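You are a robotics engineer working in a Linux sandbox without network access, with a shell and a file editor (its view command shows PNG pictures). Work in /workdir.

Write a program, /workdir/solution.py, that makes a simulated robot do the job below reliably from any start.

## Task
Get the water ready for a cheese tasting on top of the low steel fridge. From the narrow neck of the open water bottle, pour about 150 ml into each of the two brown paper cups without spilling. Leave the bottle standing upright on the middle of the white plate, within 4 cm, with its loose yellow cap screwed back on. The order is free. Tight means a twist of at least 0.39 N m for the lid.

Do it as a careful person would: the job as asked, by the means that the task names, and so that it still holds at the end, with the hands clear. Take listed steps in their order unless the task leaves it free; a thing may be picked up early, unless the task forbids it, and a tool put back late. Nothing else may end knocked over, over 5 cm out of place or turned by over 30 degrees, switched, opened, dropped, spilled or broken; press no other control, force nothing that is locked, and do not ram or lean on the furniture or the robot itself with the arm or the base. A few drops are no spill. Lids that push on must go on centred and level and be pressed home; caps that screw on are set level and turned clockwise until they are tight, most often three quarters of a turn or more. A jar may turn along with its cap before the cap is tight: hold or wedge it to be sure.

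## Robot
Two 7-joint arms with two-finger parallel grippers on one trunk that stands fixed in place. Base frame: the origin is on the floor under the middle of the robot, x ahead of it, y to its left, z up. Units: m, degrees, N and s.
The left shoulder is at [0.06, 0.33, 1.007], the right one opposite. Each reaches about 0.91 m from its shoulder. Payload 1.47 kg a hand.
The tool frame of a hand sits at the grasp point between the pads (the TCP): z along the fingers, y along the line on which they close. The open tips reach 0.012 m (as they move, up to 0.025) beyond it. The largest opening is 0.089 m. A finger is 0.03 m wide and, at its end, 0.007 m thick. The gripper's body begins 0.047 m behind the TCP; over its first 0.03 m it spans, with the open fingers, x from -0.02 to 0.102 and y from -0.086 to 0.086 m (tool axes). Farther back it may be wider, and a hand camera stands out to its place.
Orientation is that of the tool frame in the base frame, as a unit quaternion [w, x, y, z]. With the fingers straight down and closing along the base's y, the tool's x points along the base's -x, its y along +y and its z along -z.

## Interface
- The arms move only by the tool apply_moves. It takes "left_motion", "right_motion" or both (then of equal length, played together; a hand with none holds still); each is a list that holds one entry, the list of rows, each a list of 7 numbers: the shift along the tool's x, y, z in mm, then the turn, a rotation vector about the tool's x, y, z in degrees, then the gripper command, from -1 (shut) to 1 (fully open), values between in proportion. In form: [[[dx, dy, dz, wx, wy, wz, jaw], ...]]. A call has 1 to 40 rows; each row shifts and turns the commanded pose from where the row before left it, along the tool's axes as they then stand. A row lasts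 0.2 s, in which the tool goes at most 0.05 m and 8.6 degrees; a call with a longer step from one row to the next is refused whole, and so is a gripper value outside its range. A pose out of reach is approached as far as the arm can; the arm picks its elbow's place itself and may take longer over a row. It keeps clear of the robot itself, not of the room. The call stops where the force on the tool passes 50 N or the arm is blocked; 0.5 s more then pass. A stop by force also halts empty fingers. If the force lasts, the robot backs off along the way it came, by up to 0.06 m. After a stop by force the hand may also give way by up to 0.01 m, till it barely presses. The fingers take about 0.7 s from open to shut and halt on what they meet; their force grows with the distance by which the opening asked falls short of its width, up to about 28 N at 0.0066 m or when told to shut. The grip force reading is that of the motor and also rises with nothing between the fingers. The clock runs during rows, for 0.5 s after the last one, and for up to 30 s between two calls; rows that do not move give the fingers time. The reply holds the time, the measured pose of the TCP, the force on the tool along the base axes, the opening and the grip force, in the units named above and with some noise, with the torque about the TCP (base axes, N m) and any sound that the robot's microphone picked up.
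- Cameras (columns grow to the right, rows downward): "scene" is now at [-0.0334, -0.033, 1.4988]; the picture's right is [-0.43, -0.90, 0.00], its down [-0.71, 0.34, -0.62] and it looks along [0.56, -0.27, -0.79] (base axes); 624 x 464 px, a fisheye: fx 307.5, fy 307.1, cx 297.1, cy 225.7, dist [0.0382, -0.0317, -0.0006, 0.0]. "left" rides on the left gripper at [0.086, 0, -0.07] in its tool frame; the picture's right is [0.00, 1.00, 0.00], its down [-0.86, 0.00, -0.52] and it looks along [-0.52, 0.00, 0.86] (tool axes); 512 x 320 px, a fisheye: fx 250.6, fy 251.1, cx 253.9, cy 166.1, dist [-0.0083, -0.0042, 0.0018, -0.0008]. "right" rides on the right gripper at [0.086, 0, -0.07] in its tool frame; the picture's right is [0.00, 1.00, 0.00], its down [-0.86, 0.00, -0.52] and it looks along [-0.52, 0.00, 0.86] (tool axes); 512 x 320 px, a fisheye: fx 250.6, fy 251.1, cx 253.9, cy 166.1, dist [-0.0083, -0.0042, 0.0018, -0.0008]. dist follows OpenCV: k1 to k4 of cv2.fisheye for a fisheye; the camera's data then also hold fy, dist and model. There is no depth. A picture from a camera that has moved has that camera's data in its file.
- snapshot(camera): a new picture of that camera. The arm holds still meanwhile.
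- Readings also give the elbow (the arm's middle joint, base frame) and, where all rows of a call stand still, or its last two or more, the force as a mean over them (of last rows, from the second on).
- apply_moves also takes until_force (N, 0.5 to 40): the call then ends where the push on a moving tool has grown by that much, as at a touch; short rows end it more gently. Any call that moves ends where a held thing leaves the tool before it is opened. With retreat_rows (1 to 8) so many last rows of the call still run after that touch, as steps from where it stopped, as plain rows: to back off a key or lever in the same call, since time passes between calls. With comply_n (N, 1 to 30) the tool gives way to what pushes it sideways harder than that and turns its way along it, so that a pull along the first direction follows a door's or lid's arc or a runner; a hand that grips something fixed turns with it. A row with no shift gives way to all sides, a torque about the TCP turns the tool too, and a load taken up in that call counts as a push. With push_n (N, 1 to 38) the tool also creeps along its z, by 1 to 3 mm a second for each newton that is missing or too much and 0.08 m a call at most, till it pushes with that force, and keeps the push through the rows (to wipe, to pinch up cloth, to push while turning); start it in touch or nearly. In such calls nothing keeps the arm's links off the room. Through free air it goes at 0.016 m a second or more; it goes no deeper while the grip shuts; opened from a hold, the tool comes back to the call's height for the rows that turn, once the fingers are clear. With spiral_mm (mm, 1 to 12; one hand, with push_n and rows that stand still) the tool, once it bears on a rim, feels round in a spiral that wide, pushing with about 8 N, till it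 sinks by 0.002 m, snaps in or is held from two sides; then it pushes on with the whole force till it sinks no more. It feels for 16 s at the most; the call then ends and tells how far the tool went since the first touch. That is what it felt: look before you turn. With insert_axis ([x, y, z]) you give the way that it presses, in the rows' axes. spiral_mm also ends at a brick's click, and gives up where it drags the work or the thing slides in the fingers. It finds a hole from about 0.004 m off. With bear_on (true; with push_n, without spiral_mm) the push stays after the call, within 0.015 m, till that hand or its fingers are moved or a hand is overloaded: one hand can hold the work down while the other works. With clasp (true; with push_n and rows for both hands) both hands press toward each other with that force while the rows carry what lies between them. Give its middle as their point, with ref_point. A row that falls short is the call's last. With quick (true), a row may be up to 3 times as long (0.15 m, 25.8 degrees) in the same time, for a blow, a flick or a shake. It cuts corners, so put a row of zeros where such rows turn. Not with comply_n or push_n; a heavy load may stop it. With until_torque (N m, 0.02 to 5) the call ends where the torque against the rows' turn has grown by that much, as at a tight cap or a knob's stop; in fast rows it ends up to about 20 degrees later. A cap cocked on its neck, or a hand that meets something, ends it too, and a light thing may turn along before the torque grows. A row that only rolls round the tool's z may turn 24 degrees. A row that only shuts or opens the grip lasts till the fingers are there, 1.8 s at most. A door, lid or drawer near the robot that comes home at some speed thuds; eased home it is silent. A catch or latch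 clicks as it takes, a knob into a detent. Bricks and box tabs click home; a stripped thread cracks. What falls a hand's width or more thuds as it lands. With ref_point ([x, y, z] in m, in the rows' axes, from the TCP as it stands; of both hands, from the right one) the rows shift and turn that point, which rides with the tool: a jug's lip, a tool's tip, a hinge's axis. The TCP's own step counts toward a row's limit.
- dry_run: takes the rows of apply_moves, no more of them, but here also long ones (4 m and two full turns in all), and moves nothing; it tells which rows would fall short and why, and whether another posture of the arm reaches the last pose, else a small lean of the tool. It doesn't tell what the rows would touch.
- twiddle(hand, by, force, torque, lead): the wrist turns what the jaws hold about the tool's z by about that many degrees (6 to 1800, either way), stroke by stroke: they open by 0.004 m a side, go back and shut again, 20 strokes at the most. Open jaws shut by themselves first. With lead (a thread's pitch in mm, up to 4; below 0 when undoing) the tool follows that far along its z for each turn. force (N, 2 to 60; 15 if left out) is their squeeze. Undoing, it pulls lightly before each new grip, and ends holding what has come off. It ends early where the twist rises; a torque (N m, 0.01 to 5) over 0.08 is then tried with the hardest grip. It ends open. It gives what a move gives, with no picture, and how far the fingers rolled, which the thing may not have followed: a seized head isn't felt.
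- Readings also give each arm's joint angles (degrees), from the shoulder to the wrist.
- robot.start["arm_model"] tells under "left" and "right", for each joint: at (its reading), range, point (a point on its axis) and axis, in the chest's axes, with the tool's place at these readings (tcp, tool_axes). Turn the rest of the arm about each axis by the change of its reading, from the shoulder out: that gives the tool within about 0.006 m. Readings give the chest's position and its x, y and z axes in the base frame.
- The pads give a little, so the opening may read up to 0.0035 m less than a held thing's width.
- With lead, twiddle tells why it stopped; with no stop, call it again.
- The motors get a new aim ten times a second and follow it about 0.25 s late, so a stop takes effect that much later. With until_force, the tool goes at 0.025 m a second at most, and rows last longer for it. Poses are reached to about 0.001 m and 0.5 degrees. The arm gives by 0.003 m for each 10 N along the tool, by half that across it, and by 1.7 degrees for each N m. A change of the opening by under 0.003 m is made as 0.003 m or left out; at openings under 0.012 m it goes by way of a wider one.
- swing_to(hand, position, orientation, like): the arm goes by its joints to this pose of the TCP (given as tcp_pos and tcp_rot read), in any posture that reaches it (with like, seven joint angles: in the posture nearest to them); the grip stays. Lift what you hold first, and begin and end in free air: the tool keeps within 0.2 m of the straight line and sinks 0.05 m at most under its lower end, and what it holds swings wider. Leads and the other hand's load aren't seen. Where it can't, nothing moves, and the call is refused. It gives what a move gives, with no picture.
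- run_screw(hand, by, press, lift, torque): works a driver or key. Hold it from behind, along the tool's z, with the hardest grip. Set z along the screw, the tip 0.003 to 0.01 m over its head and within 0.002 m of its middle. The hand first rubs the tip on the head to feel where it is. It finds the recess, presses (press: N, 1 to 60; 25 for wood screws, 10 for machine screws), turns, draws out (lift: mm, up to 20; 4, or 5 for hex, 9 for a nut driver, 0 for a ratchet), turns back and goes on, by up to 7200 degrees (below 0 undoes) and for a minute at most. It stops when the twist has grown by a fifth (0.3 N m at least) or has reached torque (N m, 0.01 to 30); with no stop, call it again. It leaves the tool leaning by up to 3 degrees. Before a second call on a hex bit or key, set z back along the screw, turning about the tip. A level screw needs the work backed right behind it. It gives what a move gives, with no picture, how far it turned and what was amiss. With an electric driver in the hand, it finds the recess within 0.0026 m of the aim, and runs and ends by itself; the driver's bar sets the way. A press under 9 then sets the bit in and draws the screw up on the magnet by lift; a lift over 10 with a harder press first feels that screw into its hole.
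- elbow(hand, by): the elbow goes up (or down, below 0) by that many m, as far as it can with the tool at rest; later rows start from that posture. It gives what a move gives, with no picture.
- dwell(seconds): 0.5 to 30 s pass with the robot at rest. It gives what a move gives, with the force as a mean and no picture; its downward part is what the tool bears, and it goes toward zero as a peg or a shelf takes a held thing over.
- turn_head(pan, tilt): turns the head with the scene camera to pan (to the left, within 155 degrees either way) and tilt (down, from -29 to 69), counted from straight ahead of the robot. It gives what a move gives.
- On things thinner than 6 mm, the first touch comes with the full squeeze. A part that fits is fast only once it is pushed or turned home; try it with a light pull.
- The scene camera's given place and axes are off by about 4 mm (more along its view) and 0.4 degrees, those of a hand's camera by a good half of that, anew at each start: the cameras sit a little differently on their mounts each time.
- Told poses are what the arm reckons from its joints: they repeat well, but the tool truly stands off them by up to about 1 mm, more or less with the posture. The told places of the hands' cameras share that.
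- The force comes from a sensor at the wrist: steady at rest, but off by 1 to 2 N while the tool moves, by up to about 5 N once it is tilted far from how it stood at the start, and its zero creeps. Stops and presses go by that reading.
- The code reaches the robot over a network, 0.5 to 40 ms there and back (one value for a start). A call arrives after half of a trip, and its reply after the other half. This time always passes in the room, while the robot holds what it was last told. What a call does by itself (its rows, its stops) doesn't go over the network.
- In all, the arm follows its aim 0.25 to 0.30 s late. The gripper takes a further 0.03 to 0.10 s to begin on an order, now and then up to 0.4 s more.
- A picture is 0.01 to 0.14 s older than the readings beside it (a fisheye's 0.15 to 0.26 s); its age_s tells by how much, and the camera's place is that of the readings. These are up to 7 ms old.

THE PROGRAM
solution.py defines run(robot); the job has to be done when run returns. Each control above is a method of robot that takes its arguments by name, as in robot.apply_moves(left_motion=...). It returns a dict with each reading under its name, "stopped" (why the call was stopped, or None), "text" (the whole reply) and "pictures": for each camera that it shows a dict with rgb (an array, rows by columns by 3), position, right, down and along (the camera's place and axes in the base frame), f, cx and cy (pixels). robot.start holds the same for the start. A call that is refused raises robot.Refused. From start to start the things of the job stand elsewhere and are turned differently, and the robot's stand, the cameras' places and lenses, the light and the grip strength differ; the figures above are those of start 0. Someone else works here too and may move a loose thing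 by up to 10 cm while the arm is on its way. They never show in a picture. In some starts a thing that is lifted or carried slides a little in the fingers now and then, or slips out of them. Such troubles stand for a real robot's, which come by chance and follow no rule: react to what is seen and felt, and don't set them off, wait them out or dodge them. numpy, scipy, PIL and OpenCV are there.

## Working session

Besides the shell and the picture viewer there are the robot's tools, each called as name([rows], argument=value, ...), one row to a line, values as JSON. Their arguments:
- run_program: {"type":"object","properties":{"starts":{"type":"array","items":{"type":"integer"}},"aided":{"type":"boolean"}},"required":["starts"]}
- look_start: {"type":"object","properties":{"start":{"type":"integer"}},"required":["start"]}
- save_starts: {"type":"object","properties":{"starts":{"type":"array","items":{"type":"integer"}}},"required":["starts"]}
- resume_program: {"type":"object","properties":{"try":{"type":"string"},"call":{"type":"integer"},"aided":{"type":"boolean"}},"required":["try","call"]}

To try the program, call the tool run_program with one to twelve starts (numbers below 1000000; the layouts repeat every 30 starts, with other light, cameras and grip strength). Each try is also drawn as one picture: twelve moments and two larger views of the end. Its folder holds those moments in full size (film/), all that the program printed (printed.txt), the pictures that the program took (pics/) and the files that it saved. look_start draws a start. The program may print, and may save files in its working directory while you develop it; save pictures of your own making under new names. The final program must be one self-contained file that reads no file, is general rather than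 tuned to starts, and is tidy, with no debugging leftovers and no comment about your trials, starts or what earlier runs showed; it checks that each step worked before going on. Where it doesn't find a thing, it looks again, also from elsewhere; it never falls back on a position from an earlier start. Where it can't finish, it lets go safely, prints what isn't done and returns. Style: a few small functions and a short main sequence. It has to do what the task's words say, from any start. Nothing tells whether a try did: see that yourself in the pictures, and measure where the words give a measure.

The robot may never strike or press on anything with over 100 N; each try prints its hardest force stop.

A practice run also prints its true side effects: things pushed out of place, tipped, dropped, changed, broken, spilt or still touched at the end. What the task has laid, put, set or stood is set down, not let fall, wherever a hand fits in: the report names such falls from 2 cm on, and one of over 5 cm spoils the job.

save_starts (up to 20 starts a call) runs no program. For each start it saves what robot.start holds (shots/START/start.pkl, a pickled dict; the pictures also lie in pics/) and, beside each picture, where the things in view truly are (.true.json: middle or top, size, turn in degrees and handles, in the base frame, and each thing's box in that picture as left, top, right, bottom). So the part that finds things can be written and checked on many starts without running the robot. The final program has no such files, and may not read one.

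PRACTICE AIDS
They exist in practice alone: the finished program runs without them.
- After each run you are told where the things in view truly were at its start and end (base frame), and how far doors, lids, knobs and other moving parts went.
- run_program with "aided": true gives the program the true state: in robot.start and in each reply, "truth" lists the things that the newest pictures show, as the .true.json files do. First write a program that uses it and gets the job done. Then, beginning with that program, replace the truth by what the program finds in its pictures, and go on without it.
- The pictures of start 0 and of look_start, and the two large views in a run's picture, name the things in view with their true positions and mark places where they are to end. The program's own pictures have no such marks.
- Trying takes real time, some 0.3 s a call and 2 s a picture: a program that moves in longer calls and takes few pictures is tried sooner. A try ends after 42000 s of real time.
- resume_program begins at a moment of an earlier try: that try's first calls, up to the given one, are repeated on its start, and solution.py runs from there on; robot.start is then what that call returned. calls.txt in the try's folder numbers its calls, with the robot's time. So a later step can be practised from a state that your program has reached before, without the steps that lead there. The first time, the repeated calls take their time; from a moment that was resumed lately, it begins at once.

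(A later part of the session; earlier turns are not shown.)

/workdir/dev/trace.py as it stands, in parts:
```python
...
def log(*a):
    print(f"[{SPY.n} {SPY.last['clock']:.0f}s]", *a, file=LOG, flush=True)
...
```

run_program(starts=[62,7,11,77,81,89,20,63,70,72,61,68], aided=true)

```text
start 62: the program ran to its end; ended at 543 s after 454 calls; force stops 0; side effects: water bottle tipped; spilled 168 ml or g; something was spilt; picture: runs/016_start62/film.png
truly, at the start (base frame, m): water bottle middle [0.522, 0.099, 0.976], turned -75.0 degrees; paper cup middle [0.843, 0.045, 0.926], turned -9.0 degrees; paper cup middle [0.543, -0.026, 0.926], turned -88.0 degrees; tasting plate middle [0.572, 0.407, 0.88], turned -143.0 degrees
truly, at the end (base frame, m): water bottle middle [0.45, -0.409, 0.031], turned 106.0 degrees; paper cup middle [0.843, 0.045, 0.926], turned -9.0 degrees; paper cup middle [0.543, -0.026, 0.926], turned -88.0 degrees; tasting plate middle [0.572, 0.407, 0.88], turned -143.0 degrees
truly, parts that move: dial turns from 0 (shut) to 355 (open) degrees: 0 at the start, 0 to 0 on the way, 0 at the end; sandwich press switch turns from -7 (shut) to 7 (open) degrees: -7 at the start, -7 to -7 on the way, -7 at the end; sandwich press lid turns from 0 (shut) to 100 (open) degrees: -0 at the start, -0 to -0 on the way, -0 at the end
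Starting afresh: the right arm did not get to its place.
Starting afresh: the bottle can't be found.
Starting afresh: the bottle can't be found.
Starting afresh: the bottle can't be found.
Starting afresh: the bottle can't be found.
Starting afresh: the bottle can't be found.
Starting afresh: the bottle can't be found.
Starting afresh: the bottle can't be found.
Starting afresh: the bottle can't be found.
Starting afresh: the bottle can't be found.
Not done: water in the second cup, cap screwed on, bottle on the plate

start 7: the program ran to its end; ended at 483 s after 388 calls; force stops 0; side effects: water bottle tipped; spilled 197 ml or g; tasting cup was pushed out of place; something was spilt; picture: runs/016_start7/film.png
truly, at the start (base frame, m): water bottle middle [0.767, -0.015, 0.976], turned -90.0 degrees; paper cup middle [0.536, -0.03, 0.926], turned -110.0 degrees; paper cup middle [0.612, -0.256, 0.926], turned -112.0 degrees; tasting plate middle [0.535, 0.416, 0.88], turned 5.0 degrees
truly, at the end (base frame, m): water bottle middle [0.631, -0.017, 0.901], turned -56.0 degrees; paper cup middle [0.552, 0.019, 0.926], turned -81.0 degrees; paper cup middle [0.612, -0.256, 0.926], turned -112.0 degrees; tasting plate middle [0.535, 0.416, 0.88], turned 5.0 degrees
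truly, parts that move: dial turns from 0 (shut) to 355 (open) degrees: 0 at the start, 0 to 0 on the way, 0 at the end; sandwich press lid turns from 0 (shut) to 100 (open) degrees: -0 at the start, -0 to -0 on the way, -0 at the end; sandwich press switch turns from -7 (shut) to 7 (open) degrees: -7 at the start, -7 to -7 on the way, -7 at the end
Starting afresh: the bottle has shifted in the hand.
Starting afresh: the bottle has shifted in the hand.
Starting afresh: the right arm did not get to its place.
Starting afresh: the bottle can't be found.
Starting afresh: the bottle can't be found.
Starting afresh: the bottle can't be found.
Starting afresh: the bottle can't be found.
Starting afresh: the bottle can't be found.
Starting afresh: the bottle can't be found.
Starting afresh: the bottle can't be found.
Not done: water in the first cup, water in the second cup, cap screwed on, bottle on the plate

start 11: the program ran to its end; ended at 691 s after 498 calls; force stops 0; side effects: none; picture: runs/016_start11/film.png
truly, at the start (base frame, m): water bottle middle [0.59, 0.052, 0.976], turned -177.0 degrees; paper cup middle [0.574, -0.058, 0.926], turned 74.0 degrees; paper cup middle [0.507, -0.295, 0.926], turned 28.0 degrees; tasting plate middle [0.505, 0.322, 0.88], turned 81.0 degrees
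truly, at the end (base frame, m): water bottle middle [0.508, 0.325, 0.983], turned -169.0 degrees; paper cup middle [0.574, -0.058, 0.926], turned 74.0 degrees; paper cup middle [0.507, -0.295, 0.926], turned 28.0 degrees; tasting plate middle [0.505, 0.322, 0.88], turned 81.0 degrees; sandwich middle [0.85, 0.01, 0.892], turned -90.0 degrees; lid middle [0.507, 0.067, 0.926], turned -100.0 degrees; sandwich press lid middle [0.776, 0.31, 0.963], turned to -0.0 degrees (shut 0.0, open 100.0); box of cream crackers middle [0.973, 0.03, 0.932], turned -90.0 degrees; sandwich press middle [0.799, 0.31, 0.904], turned -90.0 degrees; dial middle [0.703, -0.27, 0.918], turned to 0.0 degrees (shut 0.0, open 355.0); kitchen timer middle [0.703, -0.27, 0.887], turned -90.0 degrees
truly, parts that move: sandwich press lid turns from 0 (shut) to 100 (open) degrees: -0 at the start, -0 to -0 on the way, -0 at the end; dial turns from 0 (shut) to 355 (open) degrees: 0 at the start, 0 to 0 on the way, 0 at the end; sandwich press switch turns from -7 (shut) to 7 (open) degrees: -7 at the start, -7 to -7 on the way, -7 at the end
Starting afresh: the bottle has shifted in the hand.
Starting afresh: there is no free way for the right arm.
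Starting afresh: the bottle can't be found.
Starting afresh: the bottle can't be found.
Starting afresh: the bottle can't be found.
Starting afresh: the bottle can't be found.
Starting afresh: the bottle can't be found.
Starting afresh: the bottle can't be found.
Starting afresh: the bottle can't be found.
Starting afresh: the bottle can't be found.
Not done: cap screwed on

start 77: the program ran to its end; ended at 472 s after 243 calls; force stops 0; side effects: none; picture: runs/016_start77/film.png
truly, at the start (base frame, m): water bottle middle [0.546, -0.045, 0.976], turned -88.0 degrees; paper cup middle [0.751, -0.078, 0.926], turned -96.0 degrees; paper cup middle [0.438, -0.077, 0.926], turned -33.0 degrees; tasting plate middle [0.59, 0.37, 0.88], turned 6.0 degrees
truly, at the end (base frame, m): water bottle middle [0.584, 0.373, 0.983], turned 131.0 degrees; paper cup middle [0.751, -0.078, 0.926], turned -96.0 degrees; paper cup middle [0.438, -0.077, 0.926], turned -33.0 degrees; tasting plate middle [0.59, 0.37, 0.88], turned 6.0 degrees; lid middle [0.584, 0.373, 1.086], turned 60.0 degrees
truly, parts that move: dial turns from 0 (shut) to 355 (open) degrees: 0 at the start, 0 to 0 on the way, 0 at the end; sandwich press lid turns from 0 (shut) to 100 (open) degrees: -0 at the start, -0 to -0 on the way, -0 at the end; sandwich press switch turns from -7 (shut) to 7 (open) degrees: -7 at the start, -7 to -7 on the way, -7 at the end
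Starting afresh: the bottle has shifted in the hand.
Done.

start 81: the program ran to its end; ended at 576 s after 305 calls; force stops 0; side effects: none; picture: runs/016_start81/film.png
truly, at the start (base frame, m): water bottle middle [0.771, 0.097, 0.976], turned 137.0 degrees; paper cup middle [0.713, -0.092, 0.926], turned 138.0 degrees; paper cup middle [0.579, -0.325, 0.926], turned 118.0 degrees; tasting plate middle [0.525, 0.287, 0.88], turned 179.0 degrees
truly, at the end (base frame, m): water bottle middle [0.526, 0.289, 0.983], turned -155.0 degrees; paper cup middle [0.713, -0.092, 0.926], turned 138.0 degrees; paper cup middle [0.579, -0.325, 0.926], turned 118.0 degrees; tasting plate middle [0.525, 0.287, 0.88], turned 179.0 degrees; lid middle [0.526, 0.289, 1.086], turned 20.0 degrees
truly, parts that move: sandwich press lid turns from 0 (shut) to 100 (open) degrees: -0 at the start, -0 to -0 on the way, -0 at the end; dial turns from 0 (shut) to 355 (open) degrees: 0 at the start, 0 to 0 on the way, 0 at the end; sandwich press switch turns from -7 (shut) to 7 (open) degrees: -7 at the start, -7 to -7 on the way, -7 at the end
Starting afresh: the bottle has shifted in the hand.
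Starting afresh: the bottle has shifted in the hand.
Starting afresh: the bottle has shifted in the hand.
Starting afresh: the bottle has shifted in the hand.
Done.

start 89: the program ran to its end; ended at 298 s after 134 calls; force stops 0; side effects: none; picture: runs/016_start89/film.png
truly, at the start (base frame, m): water bottle middle [0.806, 0.078, 0.976], turned -15.0 degrees; paper cup middle [0.842, -0.044, 0.926], turned -35.0 degrees; paper cup middle [0.556, -0.268, 0.926], turned 151.0 degrees; tasting plate middle [0.539, 0.383, 0.88], turned 130.0 degrees
truly, at the end (base frame, m): water bottle middle [0.533, 0.382, 0.983], turned 32.0 degrees; paper cup middle [0.842, -0.044, 0.926], turned -35.0 degrees; paper cup middle [0.556, -0.268, 0.926], turned 151.0 degrees; tasting plate middle [0.539, 0.383, 0.88], turned 130.0 degrees; lid middle [0.533, 0.382, 1.086], turned 24.0 degrees
truly, parts that move: dial turns from 0 (shut) to 355 (open) degrees: 0 at the start, 0 to 0 on the way, 0 at the end; sandwich press lid turns from 0 (shut) to 100 (open) degrees: -0 at the start, -0 to -0 on the way, -0 at the end; sandwich press switch turns from -7 (shut) to 7 (open) degrees: -7 at the start, -7 to -7 on the way, -7 at the end
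Done.

start 20: the program ran to its end; ended at 287 s after 132 calls; force stops 0; side effects: none; picture: runs/016_start20/film.png
truly, at the start (base frame, m): water bottle middle [0.472, -0.06, 0.976], turned -97.0 degrees; paper cup middle [0.602, 0.026, 0.926], turned 163.0 degrees; paper cup middle [0.534, -0.206, 0.926], turned 49.0 degrees; tasting plate middle [0.58, 0.201, 0.88], turned 2.0 degrees
truly, at the end (base frame, m): water bottle middle [0.584, 0.204, 0.983], turned -81.0 degrees; paper cup middle [0.602, 0.026, 0.926], turned 163.0 degrees; paper cup middle [0.534, -0.206, 0.926], turned 49.0 degrees; tasting plate middle [0.58, 0.201, 0.88], turned 2.0 degrees; lid middle [0.584, 0.204, 1.086], turned 110.0 degrees
truly, parts that move: dial turns from 0 (shut) to 355 (open) degrees: 0 at the start, 0 to 0 on the way, 0 at the end; sandwich press switch turns from -7 (shut) to 7 (open) degrees: -7 at the start, -7 to -7 on the way, -7 at the end; sandwich press lid turns from 0 (shut) to 100 (open) degrees: -0 at the start, -0 to -0 on the way, -0 at the end
Done.

start 63: the program ran to its end; ended at 293 s after 134 calls; force stops 0; side effects: none; picture: runs/016_start63/film.png
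truly, at the start (base frame, m): water bottle middle [0.504, -0.033, 0.976], turned 97.0 degrees; paper cup middle [0.669, -0.113, 0.926], turned 71.0 degrees; paper cup middle [0.515, -0.175, 0.926], turned 176.0 degrees; tasting plate middle [0.523, 0.328, 0.88], turned -139.0 degrees
truly, at the end (base frame, m): water bottle middle [0.523, 0.334, 0.983], turned 128.0 degrees; paper cup middle [0.669, -0.113, 0.926], turned 71.0 degrees; paper cup middle [0.515, -0.175, 0.926], turned 176.0 degrees; tasting plate middle [0.523, 0.328, 0.88], turned -139.0 degrees; lid middle [0.523, 0.334, 1.086], turned -31.0 degrees
truly, parts that move: sandwich press switch turns from -7 (shut) to 7 (open) degrees: -7 at the start, -7 to -7 on the way, -7 at the end; dial turns from 0 (shut) to 355 (open) degrees: 0 at the start, 0 to 0 on the way, 0 at the end; sandwich press lid turns from 0 (shut) to 100 (open) degrees: -0 at the start, -0 to -0 on the way, -0 at the end
Done.

start 70: the program ran to its end; ended at 331 s after 161 calls; force stops 0; side effects: none; picture: runs/016_start70/film.png
truly, at the start (base frame, m): water bottle middle [0.508, -0.08, 0.976], turned 105.0 degrees; paper cup middle [0.688, -0.132, 0.926], turned 167.0 degrees; paper cup middle [0.527, -0.231, 0.926], turned 173.0 degrees; tasting plate middle [0.551, 0.242, 0.88], turned -28.0 degrees
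truly, at the end (base frame, m): water bottle middle [0.557, 0.248, 0.983], turned 148.0 degrees; paper cup middle [0.688, -0.132, 0.926], turned 167.0 degrees; paper cup middle [0.527, -0.231, 0.926], turned 173.0 degrees; tasting plate middle [0.551, 0.242, 0.88], turned -28.0 degrees; lid middle [0.557, 0.248, 1.086], turned -32.0 degrees
truly, parts that move: sandwich press switch turns from -7 (shut) to 7 (open) degrees: -7 at the start, -7 to -7 on the way, -7 at the end; dial turns from 0 (shut) to 355 (open) degrees: 0 at the start, 0 to 0 on the way, 0 at the end; sandwich press lid turns from 0 (shut) to 100 (open) degrees: -0 at the start, -0 to -0 on the way, -0 at the end
Starting afresh: the left arm did not get to its place.
Done.

start 72: the program ran to its end; ended at 405 s after 205 calls; force stops 0; side effects: none; picture: runs/016_start72/film.png
truly, at the start (base frame, m): water bottle middle [0.432, -0.007, 0.976], turned -57.0 degrees; paper cup middle [0.624, -0.363, 0.926], turned 158.0 degrees; paper cup middle [0.417, -0.13, 0.926], turned -104.0 degrees; tasting plate middle [0.485, 0.242, 0.88], turned 126.0 degrees
truly, at the end (base frame, m): water bottle middle [0.494, 0.25, 0.983], turned -56.0 degrees; paper cup middle [0.624, -0.363, 0.926], turned 158.0 degrees; paper cup middle [0.417, -0.13, 0.926], turned -104.0 degrees; tasting plate middle [0.485, 0.242, 0.88], turned 126.0 degrees; lid middle [0.494, 0.25, 1.086], turned -21.0 degrees
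truly, parts that move: sandwich press switch turns from -7 (shut) to 7 (open) degrees: -7 at the start, -7 to -7 on the way, -7 at the end; sandwich press lid turns from 0 (shut) to 100 (open) degrees: -0 at the start, -0 to -0 on the way, -0 at the end; dial turns from 0 (shut) to 355 (open) degrees: 0 at the start, 0 to 0 on the way, 0 at the end
Starting afresh: the bottle has shifted in the hand.
Done.

start 61: the program ran to its end; ended at 298 s after 135 calls; force stops 0; side effects: none; picture: runs/016_start61/film.png
truly, at the start (base frame, m): water bottle middle [0.522, 0.086, 0.976], turned -18.0 degrees; paper cup middle [0.663, 0.03, 0.926], turned -153.0 degrees; paper cup middle [0.459, -0.28, 0.926], turned -147.0 degrees; tasting plate middle [0.463, 0.288, 0.88], turned 163.0 degrees; dial middle [0.642, -0.22, 0.918], turned to 0.0 degrees (shut 0.0, open 355.0); kitchen timer middle [0.642, -0.22, 0.887], turned -90.0 degrees
truly, at the end (base frame, m): water bottle middle [0.464, 0.293, 0.983], turned 6.0 degrees; paper cup middle [0.663, 0.03, 0.926], turned -153.0 degrees; paper cup middle [0.459, -0.28, 0.926], turned -147.0 degrees; tasting plate middle [0.463, 0.288, 0.88], turned 163.0 degrees; lid middle [0.464, 0.293, 1.086], turned -9.0 degrees
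truly, parts that move: dial turns from 0 (shut) to 355 (open) degrees: 0 at the start, 0 to 0 on the way, 0 at the end; sandwich press switch turns from -7 (shut) to 7 (open) degrees: -7 at the start, -7 to -7 on the way, -7 at the end; sandwich press lid turns from 0 (shut) to 100 (open) degrees: -0 at the start, -0 to -0 on the way, -0 at the end
Done.

start 68: the program ran to its end; ended at 673 s after 363 calls; force stops 0; side effects: none; picture: runs/016_start68/film.png
truly, at the start (base frame, m): water bottle middle [0.677, -0.016, 0.976], turned 148.0 degrees; paper cup middle [0.8, -0.124, 0.926], turned 68.0 degrees; paper cup middle [0.538, -0.093, 0.926], turned 3.0 degrees; tasting plate middle [0.526, 0.241, 0.88], turned 65.0 degrees
truly, at the end (base frame, m): water bottle middle [0.538, 0.251, 0.983], turned 149.0 degrees; paper cup middle [0.8, -0.124, 0.926], turned 68.0 degrees; paper cup middle [0.538, -0.093, 0.926], turned 3.0 degrees; tasting plate middle [0.526, 0.241, 0.88], turned 65.0 degrees; lid middle [0.538, 0.251, 1.086], turned -46.0 degrees
truly, parts that move: dial turns from 0 (shut) to 355 (open) degrees: 0 at the start, 0 to 0 on the way, 0 at the end; sandwich press switch turns from -7 (shut) to 7 (open) degrees: -7 at the start, -7 to -7 on the way, -7 at the end; sandwich press lid turns from 0 (shut) to 100 (open) degrees: -0 at the start, -0 to -0 on the way, -0 at the end; right stock fridge door turns from 0 (shut) to 105 (open) degrees: 0 at the start, 0 to 0 on the way, 0 at the end; left stock fridge door turns from 0 (shut) to 105 (open) degrees: 0 at the start, 0 to 0 on the way, 0 at the end
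Starting afresh: the bottle has shifted in the hand.
Starting afresh: the bottle has shifted in the hand.
Starting afresh: the bottle has shifted in the hand.
Starting afresh: there is no free way for the right arm.
Starting afresh: there is no free way for the right arm.
Starting afresh: the right arm did not get to its place.
Done.
```

```bash
cd /workdir; grep -h "end real" runs/016_start*/log.txt; cat > dev/lg.sh <<'EOF'
#!/bin/bash
# lg.sh run [regex]
sed -E 's/np.float64\(([-0-9.e]+)\)/\1/g; s/([0-9]\.[0-9]{4})[0-9]+/\1/g' /workdir/runs/$1/log.txt | grep -E "${2:-.}" | cut -c1-${3:-230}
EOF
chmod +x dev/lg.sh; dev/lg.sh 016_start62 | head -70
```

```text
[498 691s] end real 11176
[132 287s] end real 9389
[135 298s] end real 9558
[454 540s] end real 12595
[134 293s] end real 9718
[361 672s] end real 11217
[388 481s] end real 4436
[161 331s] end real 8338
[205 405s] end real 9900
[243 472s] end real 9934
[305 576s] end real 10288
[134 298s] end real 9316
[5 14s] park left [ 22. -53. -13. 107.  -3.  81. -11.]
[6 14s] park right [-15. -48.  -4. 106.  24.  86. -34.]
[19 25s] find_things {'first cup': ([0.848, 0.05], 1.85), 'second cup': ([0.544, -0.022], 1.54), 'plate': ([0.572, 0.412], 1.86), 'cap': ([0.76, 0.12], 2.32), 'bottle': ([0.525, 0.1], 2.95)}
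[19 25s] survey front 0.47 clutter 550
[19 25s] room_to_grip [7.]
[20 25s] choose left 10 az -20 gap 57 spare 30 from [ 21. -53. -12. 107.  -2.  81. -11.]
[23 34s] locate bottle [0.522 0.097] 0.83 guess [0.525 0.1  ] [([0.522, 0.099, 0.976], 0, -75.0)]
[25 35s] locate bottle [0.522 0.094] 0.94 guess [0.525 0.1  ] [([0.522, 0.099, 0.976], 0, -75.0)]
[28 40s] close_on left [0.5225, 0.0944, 0.9881] F [0.6, 0.5, 1.2] w 0.0564 17.6 q [106. -76. -91. 150.  -6.  -9. -75.]
[29 40s] ring_in_hand left first [-4.7  1.1  5.4] q 0.62 swing 0 w 0.0564 [([0.522, 0.098, 0.977], 0, -76.0)]
[34 47s] park left [ 39. -44. -31. 127.   4.  13. -25.]
[35 49s] take_bottle 380 WEIGHT ml 427 left [0.5309, 0.3401, 1.3603] F [0.0, -0.3, -4.1] w 0.0559 15.5 q [ 39. -44. -31. 127.   4.  13. -25.]
[36 49s] ring_in_hand left moved [-1.3  0.3 -2.1] q 0.63 swing 0 w 0.0559 [([0.53, 0.341, 1.348], 2, -35.0)]
[36 49s] room_to_grip [-1000.    -2.    -6.    -2.     9.    19.    41.    67.    94.    89.    -1.     3.    13.    39.    62.    91.    85.    41.    69.    89.    49.]
[37 49s] choose left (array([0.61, 0.16]), 0) az -17 gap 70 spare 30 from [ 39. -44. -31. 127.   4.  13. -25.]
[40 63s] apply_moves ["stopped in row 19 (left hand): the force on the tool changed by as much as was asked; the commanded pose now lies on the row's line, as far along as the tool got"]
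[40 63s] feel True left [0.6101, 0.161, 0.9896] F [-0.1, 0.0, -3.4] w 0.0559 15.6 q [ 50.  24. -38. 144.  -5. -65.  16.]
[41 64s] let_go left [0.6101, 0.161, 0.9897] F [0.1, -0.2, -0.1] w 0.0889 0.1 q [ 50.  24. -38. 144.  -5. -65.  16.] [([0.76, 0.12, 0.876], 0, -90.0)] [([0.613, 0.161, 0.977], 0, -32.0)]
[44 70s] park left [ -7. -49.  -6. 107.  18.  83. -29.]
[44 70s] stand_bottle [([0.613, 0.16, 0.977], 0, -32.0)]
[45 70s] choose right 17 az 20 gap 39 spare 23 from [-14. -49.  -4. 106.  23.  85. -33.]
[48 76s] locate bottle [0.613 0.163] 0.97 guess [0.61 0.16] [([0.613, 0.16, 0.977], 0, -32.0)]
[50 77s] locate bottle [0.613  0.1645] 0.97 guess [0.61 0.16] [([0.613, 0.16, 0.977], 0, -32.0)]
[53 82s] close_on right [0.61, 0.1621, 0.9916] F [-0.2, -3.3, 0.6] w 0.0572 16.8 q [-102.  -43.  143.  105.   27.  -29.    7.]
[54 82s] ring_in_hand right first [ 7.8  1.4 -4.2] q 0.71 swing 0 w 0.0572 [([0.613, 0.163, 0.977], 1, -31.0)]
[59 92s] park right [ -2. -33.  -5. 118.  47.  34. -52.]
[60 93s] take_bottle 361 WEIGHT ml 609 right [0.5308, -0.3409, 1.3591] F [0.0, -1.1, -5.9] w 0.0567 15.1 q [ -2. -33.  -5. 118.  47.  34. -52.]
[61 93s] choose right (55.7420, -85) az 20 gap 34 spare 29 from [ -2. -33.  -5. 118.  47.  34. -52.]
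[63 101s] locate first cup [0.842  0.0485] 0.9 guess [0.848 0.05 ] [([0.843, 0.045, 0.926], 0, -9.0), ([0.543, -0.026, 0.926], 0, -88.0)]
[63 101s] ring_in_hand right moved [-3.4 -0.6 -3.6] q 0.74 swing 0 w 0.0564 [([0.718, 0.052, 1.087], 40, 4.0)]
[66 117s] pour 90 left 271
[68 120s] locate first cup [0.8426 0.0487] 0.92 guess [0.8426 0.0487] [([0.843, 0.045, 0.926], 0, -9.0), ([0.543, -0.026, 0.926], 0, -88.0)]
[68 120s] water_in_cup 102 expected 90
[68 120s] ring_in_hand right moved [-4.3 -0.6 -3.6] q 0.73 swing 0 w 0.0556 [([0.719, 0.051, 1.088], 40, 9.0)]
[70 131s] pour 39 left 232
[72 134s] locate first cup [0.8423 0.0484] 0.92 guess [0.8423 0.0484] [([0.843, 0.045, 0.926], 0, -9.0), ([0.543, -0.026, 0.926], 0, -88.0)]
[72 134s] water_in_cup 138 expected 141
[72 134s] ring_in_hand right moved [-4.6 -0.6 -3.3] q 0.73 swing 0 w 0.0556 [([0.72, 0.051, 1.087], 40, 9.0)]
[74 142s] pour 12 left 220
[76 144s] locate first cup [0.8423 0.0496] 0.84 guess [0.8423 0.0481] [([0.843, 0.045, 0.926], 0, -9.0), ([0.543, -0.026, 0.926], 0, -88.0)]
[76 144s] water_in_cup 152 expected 150
[78 152s] fill_cup WEIGHT ml 489 served 152
[79 152s] choose right (57.4658, -85) az 20 gap 107 spare 34 from [ -3. -33.  -4. 118.  48.  34. -53.]
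[80 158s] apply_moves ['heard: thud', 'stopped in row 13 (right hand): the held thing left the tool; the commanded pose is now the measured one']
[80 158s] GO FAILED fill_cup [ 0.081 40.805] [ 0.4278 -0.0223  1.1029] right [0.4413, -0.0669, 1.1691] F [0.2, -1.7, -1.7] w 0.0499 0.0 q [ 30. -37.   3. 144.  90.  19. -94.]
[80 158s] fill_cup RAISED Trouble('the right arm did not get to its place')
[81 158s] park left [ -7. -49.  -6. 106.  18.  83. -28.]
[82 159s] apply_moves ['heard: thud']
[82 159s] let_go right [0.4413, -0.0669, 1.1692] F [0.4, -1.7, -1.8] w 0.0889 0.0 q [ 30. -37.   3. 144.  90.  19. -94.] [([0.76, 0.12, 0.876], 0, -90.0)] [([0.45, -0.409, 0.031], 90, 106.0)]
[85 162s] park right [ -9. -49.  -6. 106.  19.  84. -30.]
[98 174s] find_things {'first cup': ([0.846, 0.05], 1.9), 'second cup': ([0.546, -0.022], 1.59), 'plate': ([0.572, 0.412], 1.86), 'cap': ([0.76, 0.125], 2.6), 'bottle': ([0.675, -0.01], 0.38)}
[111 188s] find_things {'first cup': ([0.844, 0.05], 1.82), 'second cup': ([0.544, -0.022], 1.31), 'plate': ([0.572, 0.412], 1.87), 'cap': ([0.76, 0.125], 2.65), 'bottle': ([0.72, -0.52], 0.28)}
[124 201s] find_things {'first cup': ([0.842, 0.048], 1.99), 'second cup': ([0.544, -0.022], 1.76), 'plate': ([0.572, 0.412], 1.88), 'cap': ([0.76, 0.125], 2.42), 'bottle': ([0.68, -0.185], 0.44)}
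[124 201s] survey RAISED Trouble("the bottle can't be found")
[125 201s] park left [ -3. -50.  -7. 107.  15.  82. -26.]
[126 201s] park right [ -5. -49.  -7. 106.  16.  84. -28.]
[139 214s] find_things {'first cup': ([0.848, 0.05], 1.86), 'second cup': ([0.542, -0.022], 1.53), 'plate': ([0.572, 0.412], 1.86), 'cap': ([0.76, 0.125], 2.52), 'bottle': ([0.675, -0.005], 0.42)}
[152 228s] find_things {'first cup': ([0.842, 0.05], 1.81), 'second cup': ([0.546, -0.022], 1.26), 'plate': ([0.572, 0.412], 1.87), 'cap': ([0.76, 0.125], 2.65), 'bottle': ([0.72, -0.52], 0.27)}
[165 242s] find_things {'first cup': ([0.846, 0.048], 1.98), 'second cup': ([0.546, -0.022], 1.75), 'plate': ([0.572, 0.412], 1.86), 'cap': ([0.76, 0.125], 2.46), 'bottle': ([0.68, -0.185], 0.45)}
[165 242s] survey RAISED Trouble("the bottle can't be found")
[166 242s] park left [ -0. -50.  -8. 106.  13.  82. -25.]
[167 242s] park right [ -2. -50.  -8. 106.  15.  83. -26.]
[180 256s] find_things {'first cup': ([0.844, 0.05], 1.97), 'second cup': ([0.546, -0.022], 1.6), 'plate': ([0.572, 0.412], 1.86), 'cap': ([0.76, 0.125], 2.62), 'bottle': ([0.675, -0.005], 0.42)}
[193 270s] find_things {'first cup': ([0.842, 0.05], 1.78), 'second cup': ([0.544, -0.022], 1.28), 'plate': ([0.572, 0.412], 1.88), 'cap': ([0.76, 0.125], 2.63), 'bottle': ([0.71, -0.07], 0.28)}
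[206 284s] find_things {'first cup': ([0.848, 0.048], 1.95), 'second cup': ([0.546, -0.022], 1.72), 'plate': ([0.572, 0.412], 1.86), 'cap': ([0.76, 0.125], 2.4), 'bottle': ([0.68, -0.185], 0.41)}
[206 284s] survey RAISED Trouble("the bottle can't be found")
[207 284s] park left [  3. -50.  -9. 107.  11.  82. -23.]
[208 284s] park right [  0. -50.  -8. 106.  13.  82. -24.]
[221 297s] find_things {'first cup': ([0.846, 0.05], 1.89), 'second cup': ([0.544, -0.022], 1.57), 'plate': ([0.572, 0.412], 1.83), 'cap': ([0.76, 0.125], 2.5), 'bottle': ([0.675, -0.005], 0.47)}
[234 312s] find_things {'first cup': ([0.844, 0.05], 1.84), 'second cup': ([0.546, -0.022], 1.3), 'plate': ([0.572, 0.412], 1.87), 'cap': ([0.76, 0.125], 2.7), 'bottle': ([0.79, -0.525], 0.29)}
```

```bash
cd /workdir && dev/lg.sh 016_start7 | head -90
```

```text
[5 14s] park left [ 24. -54. -13. 107.  -4.  81. -10.]
[6 14s] park right [ -8. -49.  -6. 106.  19.  84. -29.]
[19 26s] find_things {'first cup': ([0.616, -0.254], 1.9), 'second cup': ([0.54, -0.03], 1.78), 'plate': ([0.54, 0.412], 1.8), 'cap': ([0.665, 0.07], 2.97), 'bottle': ([0.77, -0.015], 3.01)}
[19 26s] survey front 0.378 clutter 583
[19 26s] room_to_grip [44.]
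[20 26s] choose right 17 az 20 gap 41 spare 30 from [ -8. -49.  -6. 106.  19.  84. -30.]
[23 36s] locate bottle [ 0.7685 -0.0165] 0.74 guess [ 0.77  -0.015] [([0.767, -0.015, 0.976], 0, -90.0)]
[25 37s] locate bottle [ 0.77   -0.0165] 0.99 guess [ 0.77  -0.015] [([0.767, -0.015, 0.976], 0, -90.0)]
[28 42s] close_on right [0.7674, -0.0193, 0.9913] F [-0.4, 0.5, 2.3] w 0.0547 22.1 q [  32.   35.  -12.   86.  130.   23. -130.]
[29 42s] ring_in_hand right first [ 4.2 -3.2 -2.1] q 0.76 swing 0 w 0.0547 [([0.77, -0.017, 0.976], 0, -94.0)]
[34 51s] park right [  8. -34. -11. 119.  38.  31. -47.]
[35 53s] take_bottle 430 WEIGHT ml 403 right [0.5313, -0.3408, 1.3593] F [0.2, 0.5, -4.0] w 0.055 17.4 q [  8. -34. -11. 119.  38.  31. -47.]
[36 53s] choose right (42.7821, -85) az 20 gap 38 spare 32 from [  8. -34. -11. 119.  38.  31. -47.]
[38 59s] locate first cup [ 0.613 -0.257] 0.82 guess [ 0.616 -0.254] [([0.536, -0.03, 0.926], 0, -110.0), ([0.612, -0.256, 0.926], 0, -112.0)]
[38 59s] ring_in_hand right moved [-4.2 -0.3 -3.3] q 0.75 swing 0 w 0.0547 [([0.494, -0.223, 1.088], 39, -93.0)]
[41 76s] pour 90 left 340
[43 79s] locate first cup [ 0.613  -0.2577] 0.78 guess [ 0.613  -0.2577] [([0.536, -0.03, 0.926], 0, -110.0), ([0.612, -0.256, 0.926], 0, -112.0)]
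[43 79s] water_in_cup 43 expected 90
[43 79s] ring_in_hand right moved [-9.9 -0.  -4.8] q 0.7 swing 0 w 0.0547 [([0.493, -0.222, 1.087], 37, -94.0)]
[43 79s] fill_cup RAISED Trouble('the bottle has shifted in the hand')
[44 79s] park left [ 22. -54. -13. 107.  -4.  81. -10.]
[47 85s] park right [  8. -34. -11. 119.  38.  30. -46.]
[54 91s] find_things {'first cup': ([0.618, -0.254], 1.79), 'second cup': ([0.544, -0.028], 1.66), 'plate': ([0.54, 0.42], 1.65), 'cap': ([0.665, 0.075], 2.95)}
[54 91s] survey front 0.378 clutter 583
[55 91s] ring_in_hand right moved [-12.1  -0.3 -12.6] q 0.62 swing 0 w 0.0547 [([0.532, -0.339, 1.333], 7, -114.0)]
[55 91s] ring_in_hand right moved [-12.6  -0.3 -14.7] q 0.46 swing -9 w 0.0547 [([0.532, -0.339, 1.333], 7, -114.0)]
[55 91s] ring_in_hand right moved [-12.5  -0.3 -13.8] q 0.51 swing -6 w 0.0547 [([0.532, -0.339, 1.333], 7, -114.0)]
[55 91s] ring_in_hand right moved [-12.3  -0.3 -13.3] q 0.56 swing -3 w 0.0547 [([0.532, -0.339, 1.333], 7, -114.0)]
[55 91s] ring_in_hand right moved [-12.1  -0.3 -12.6] q 0.62 swing 0 w 0.0547 [([0.532, -0.339, 1.333], 7, -114.0)]
[55 91s] ring_in_hand right moved [-12.1  -0.3 -12. ] q 0.65 swing 3 w 0.0547 [([0.532, -0.339, 1.333], 7, -114.0)]
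[55 91s] ring_in_hand right moved [-11.7  -0.3 -12.1] q 0.66 swing 6 w 0.0547 [([0.532, -0.339, 1.333], 7, -114.0)]
[55 91s] ring_in_hand right moved [-11.7  -0.3 -12.1] q 0.65 swing 9 w 0.0547 [([0.532, -0.339, 1.333], 7, -114.0)]
[55 91s] ring_in_hand right moved [-12.   -0.3 -10.4] q 0.69 swing 12 w 0.0547 [([0.532, -0.339, 1.333], 7, -114.0)]
[55 91s] ring_in_hand right moved [-13.   -0.3  -8. ] q 0.66 swing 15 w 0.0547 [([0.532, -0.339, 1.333], 7, -114.0)]
[55 91s] ring_in_hand right moved [-13.   -0.3  -7.4] q 0.64 swing 18 w 0.0547 [([0.532, -0.339, 1.333], 7, -114.0)]
[55 91s] ring_in_hand right moved [-12.1  -0.3 -10. ] q 0.58 swing 21 w 0.0547 [([0.532, -0.339, 1.333], 7, -114.0)]
[55 91s] ring_in_hand right moved [-12.4  -0.3  -9.1] q 0.57 swing 24 w 0.0547 [([0.532, -0.339, 1.333], 7, -114.0)]
[55 91s] follow_swing pitch 29
[55 91s] room_to_grip [-1000.    48.    51.    34.    29.    32.    42.    62.    73.    87.    90.   110.   123.   108.    23.     5.    -2.    -1.    15.    39.    53.    70.    92.   105.   113.   102.    -7.    -4.    -3.    -
    98.    -7.    -1.     5.    15.    41.    66.    65.    84.]
[56 91s] choose right (array([0.518, 0.16 ]), 0) az 37 gap 49 spare 33 from [  8. -34. -11. 119.  38.  30. -46.]
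[59 112s] apply_moves ["stopped in row 13 (right hand): the force on the tool changed by as much as was asked; the commanded pose now lies on the row's line, as far along as the tool got"]
[59 112s] feel True right [0.5176, 0.16, 1.0054] F [-0.2, 0.7, -2.2] w 0.0547 16.3 q [-91. -23. 138. 122.  10. -18.  10.]
[60 113s] let_go right [0.5174, 0.16, 1.0069] F [-0.8, 0.1, 2.4] w 0.0883 0.1 q [-91. -23. 138. 122.  10. -18.  10.] [([0.66, 0.07, 0.876], 0, -90.0)] [([0.506, 0.152, 0.976], 0, -97.0)]
[63 119s] park right [ -1. -50.  -8. 107.  14.  82. -25.]
[63 119s] stand_bottle [([0.506, 0.152, 0.976], 0, -97.0)]
[63 119s] room_to_grip [51.]
[64 119s] choose right 10 az 20 gap 37 spare 23 from [ -1. -50.  -8. 107.  14.  82. -25.]
[67 125s] locate bottle [0.5075 0.1495] 0.98 guess [0.518 0.16 ] [([0.506, 0.152, 0.976], 0, -97.0)]
[69 127s] locate bottle [0.5075 0.1495] 0.96 guess [0.518 0.16 ] [([0.506, 0.152, 0.976], 0, -97.0)]
[72 132s] close_on right [0.5061, 0.1497, 0.9886] F [-1.4, 0.9, 1.8] w 0.055 17.4 q [ 70.  31. -22. 127.  10. -54.   8.]
[73 132s] ring_in_hand right first [ 3.8 -3.3  0.3] q 0.63 swing 0 w 0.055 [([0.508, 0.151, 0.977], 0, -97.0)]
[78 142s] park right [ 22. -38. -19. 125.  38.  18. -51.]
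[79 144s] take_bottle 7 WEIGHT ml 382 right [0.5319, -0.3409, 1.3584] F [-0.1, 0.5, -3.8] w 0.0544 17.0 q [ 22. -38. -19. 125.  38.  18. -51.]
[80 144s] choose right (47.7546, -85) az 20 gap 48 spare 28 from [ 22. -38. -19. 125.  38.  18. -51.]
[82 150s] locate first cup [ 0.6135 -0.257 ] 0.77 guess [ 0.618 -0.254] [([0.536, -0.03, 0.926], 0, -110.0), ([0.612, -0.256, 0.926], 0, -112.0)]
[82 150s] water_in_cup 47 expected 90
[82 150s] ring_in_hand right moved [-24.    0.3 -24.6] q 0.51 swing 0 w 0.0544 [([0.484, -0.233, 1.075], 33, -94.0)]
[82 150s] fill_cup RAISED Trouble('the bottle has shifted in the hand')
[83 150s] park left [ 22. -54. -13. 107.  -3.  81. -11.]
[86 155s] park right [ 21. -38. -18. 125.  40.  18. -52.]
[93 161s] find_things {'first cup': ([0.618, -0.254], 1.87), 'second cup': ([0.54, -0.026], 1.65), 'plate': ([0.54, 0.42], 1.71), 'cap': ([0.665, 0.07], 2.83)}
[93 161s] survey front 0.378 clutter 583
[94 161s] ring_in_hand right moved [-22.1   0.3 -25.5] q 0.55 swing 0 w 0.0544 [([0.535, -0.338, 1.324], 16, -114.0)]
[94 161s] ring_in_hand right moved [  9.   -2.1 -29.9] q 0.1 swing -9 w 0.0544 [([0.535, -0.338, 1.324], 16, -114.0)]
[94 161s] ring_in_hand right moved [  9.3   3.5 -28.7] q 0.08 swing -6 w 0.0544 [([0.535, -0.338, 1.324], 16, -114.0)]
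[94 161s] ring_in_hand right moved [-22.1   0.3 -26. ] q 0.53 swing -3 w 0.0544 [([0.535, -0.338, 1.324], 16, -114.0)]
[94 161s] ring_in_hand right moved [-22.1   0.3 -25.5] q 0.55 swing 0 w 0.0544 [([0.535, -0.338, 1.324], 16, -114.0)]
[94 161s] ring_in_hand right moved [-22.1   0.3 -25.5] q 0.56 swing 3 w 0.0544 [([0.535, -0.338, 1.324], 16, -114.0)]
[94 161s] ring_in_hand right moved [-22.2   0.3 -24.7] q 0.58 swing 6 w 0.0544 [([0.535, -0.338, 1.324], 16, -114.0)]
[94 161s] ring_in_hand right moved [-21.9   0.3 -25.3] q 0.62 swing 9 w 0.0544 [([0.535, -0.338, 1.324], 16, -114.0)]
[94 161s] ring_in_hand right moved [-22.2   0.3 -24.5] q 0.65 swing 12 w 0.0544 [([0.535, -0.338, 1.324], 16, -114.0)]
[94 161s] ring_in_hand right moved [-22.2   0.3 -24.1] q 0.67 swing 15 w 0.0544 [([0.535, -0.338, 1.324], 16, -114.0)]
[94 161s] ring_in_hand right moved [-22.2   0.3 -23.6] q 0.69 swing 18 w 0.0544 [([0.535, -0.338, 1.324], 16, -114.0)]
[94 161s] ring_in_hand right moved [-22.3   0.3 -23.2] q 0.68 swing 21 w 0.0544 [([0.535, -0.338, 1.324], 16, -114.0)]
[94 161s] ring_in_hand right moved [-22.6   0.3 -22.4] q 0.66 swing 24 w 0.0544 [([0.535, -0.338, 1.324], 16, -114.0)]
[94 161s] follow_swing pitch 28
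[94 161s] room_to_grip [-1000.    47.    49.    31.    25.    27.    38.    58.    68.    83.    90.   106.   119.   108.    22.     3.    -4.    -1.    11.    34.    48.    66.    88.   105.   112.   102.    -7.    -2.    -5.    
    94.    -7.    -1.     4.    13.    38.    64.    62.    81.]
[95 161s] choose right (array([0.478, 0.19 ]), 0) az 41 gap 79 spare 32 from [ 21. -38. -18. 125.  40.  18. -51.]
[96 173s] apply_moves ['heard: thud', 'stopped in row 10 (right hand): the held thing left the tool; the commanded pose is now the measured one']
[96 173s] GO FAILED stand_bottle [ 0.306 14.81 ] [0.478 0.19  1.138] right [0.5043, -0.0916, 1.2558] F [0.0, 0.9, -0.5] w 0.0499 0.1 q [ 18. -31.  13. 135.  38.   4. -33.]
[96 173s] stand_bottle RAISED Trouble('the right arm did not get to its place')
[97 173s] park left [ 20. -53. -13. 106.  -2.  81. -12.]
[98 175s] let_go right [0.5045, -0.0924, 1.2557] F [0.3, 0.8, -0.5] w 0.089 0.1 q [ 18. -31.  13. 135.  38.   4. -33.] [([0.66, 0.07, 0.876], 0, -90.0)] [([0.63, -0.016, 0.901], 90, -56.0)]
[101 178s] park right [  1. -50.  -8. 106.  12.  82. -24.]
[114 190s] find_things {'first cup': ([0.616, -0.254], 1.92), 'second cup': ([0.558, 0.02], 1.83), 'plate': ([0.54, 0.412], 1.81), 'cap': ([0.665, 0.07], 2.66), 'bottle': ([0.645, -0.105], 0.57)}
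[127 206s] find_things {'first cup': ([0.616, -0.254], 1.6), 'second cup': ([0.558, 0.02], 1.55), 'plate': ([0.54, 0.412], 1.81), 'cap': ([0.665, 0.07], 2.64), 'bottle': ([0.755, 0.115], 0.29)}
[140 219s] find_things {'first cup': ([0.616, -0.254], 1.86), 'second cup': ([0.558, 0.02], 1.99), 'plate': ([0.54, 0.42], 1.81), 'cap': ([0.665, 0.07], 1.85), 'bottle': ([0.695, -0.105], 0.48)}
[140 219s] survey RAISED Trouble("the bottle can't be found")
```

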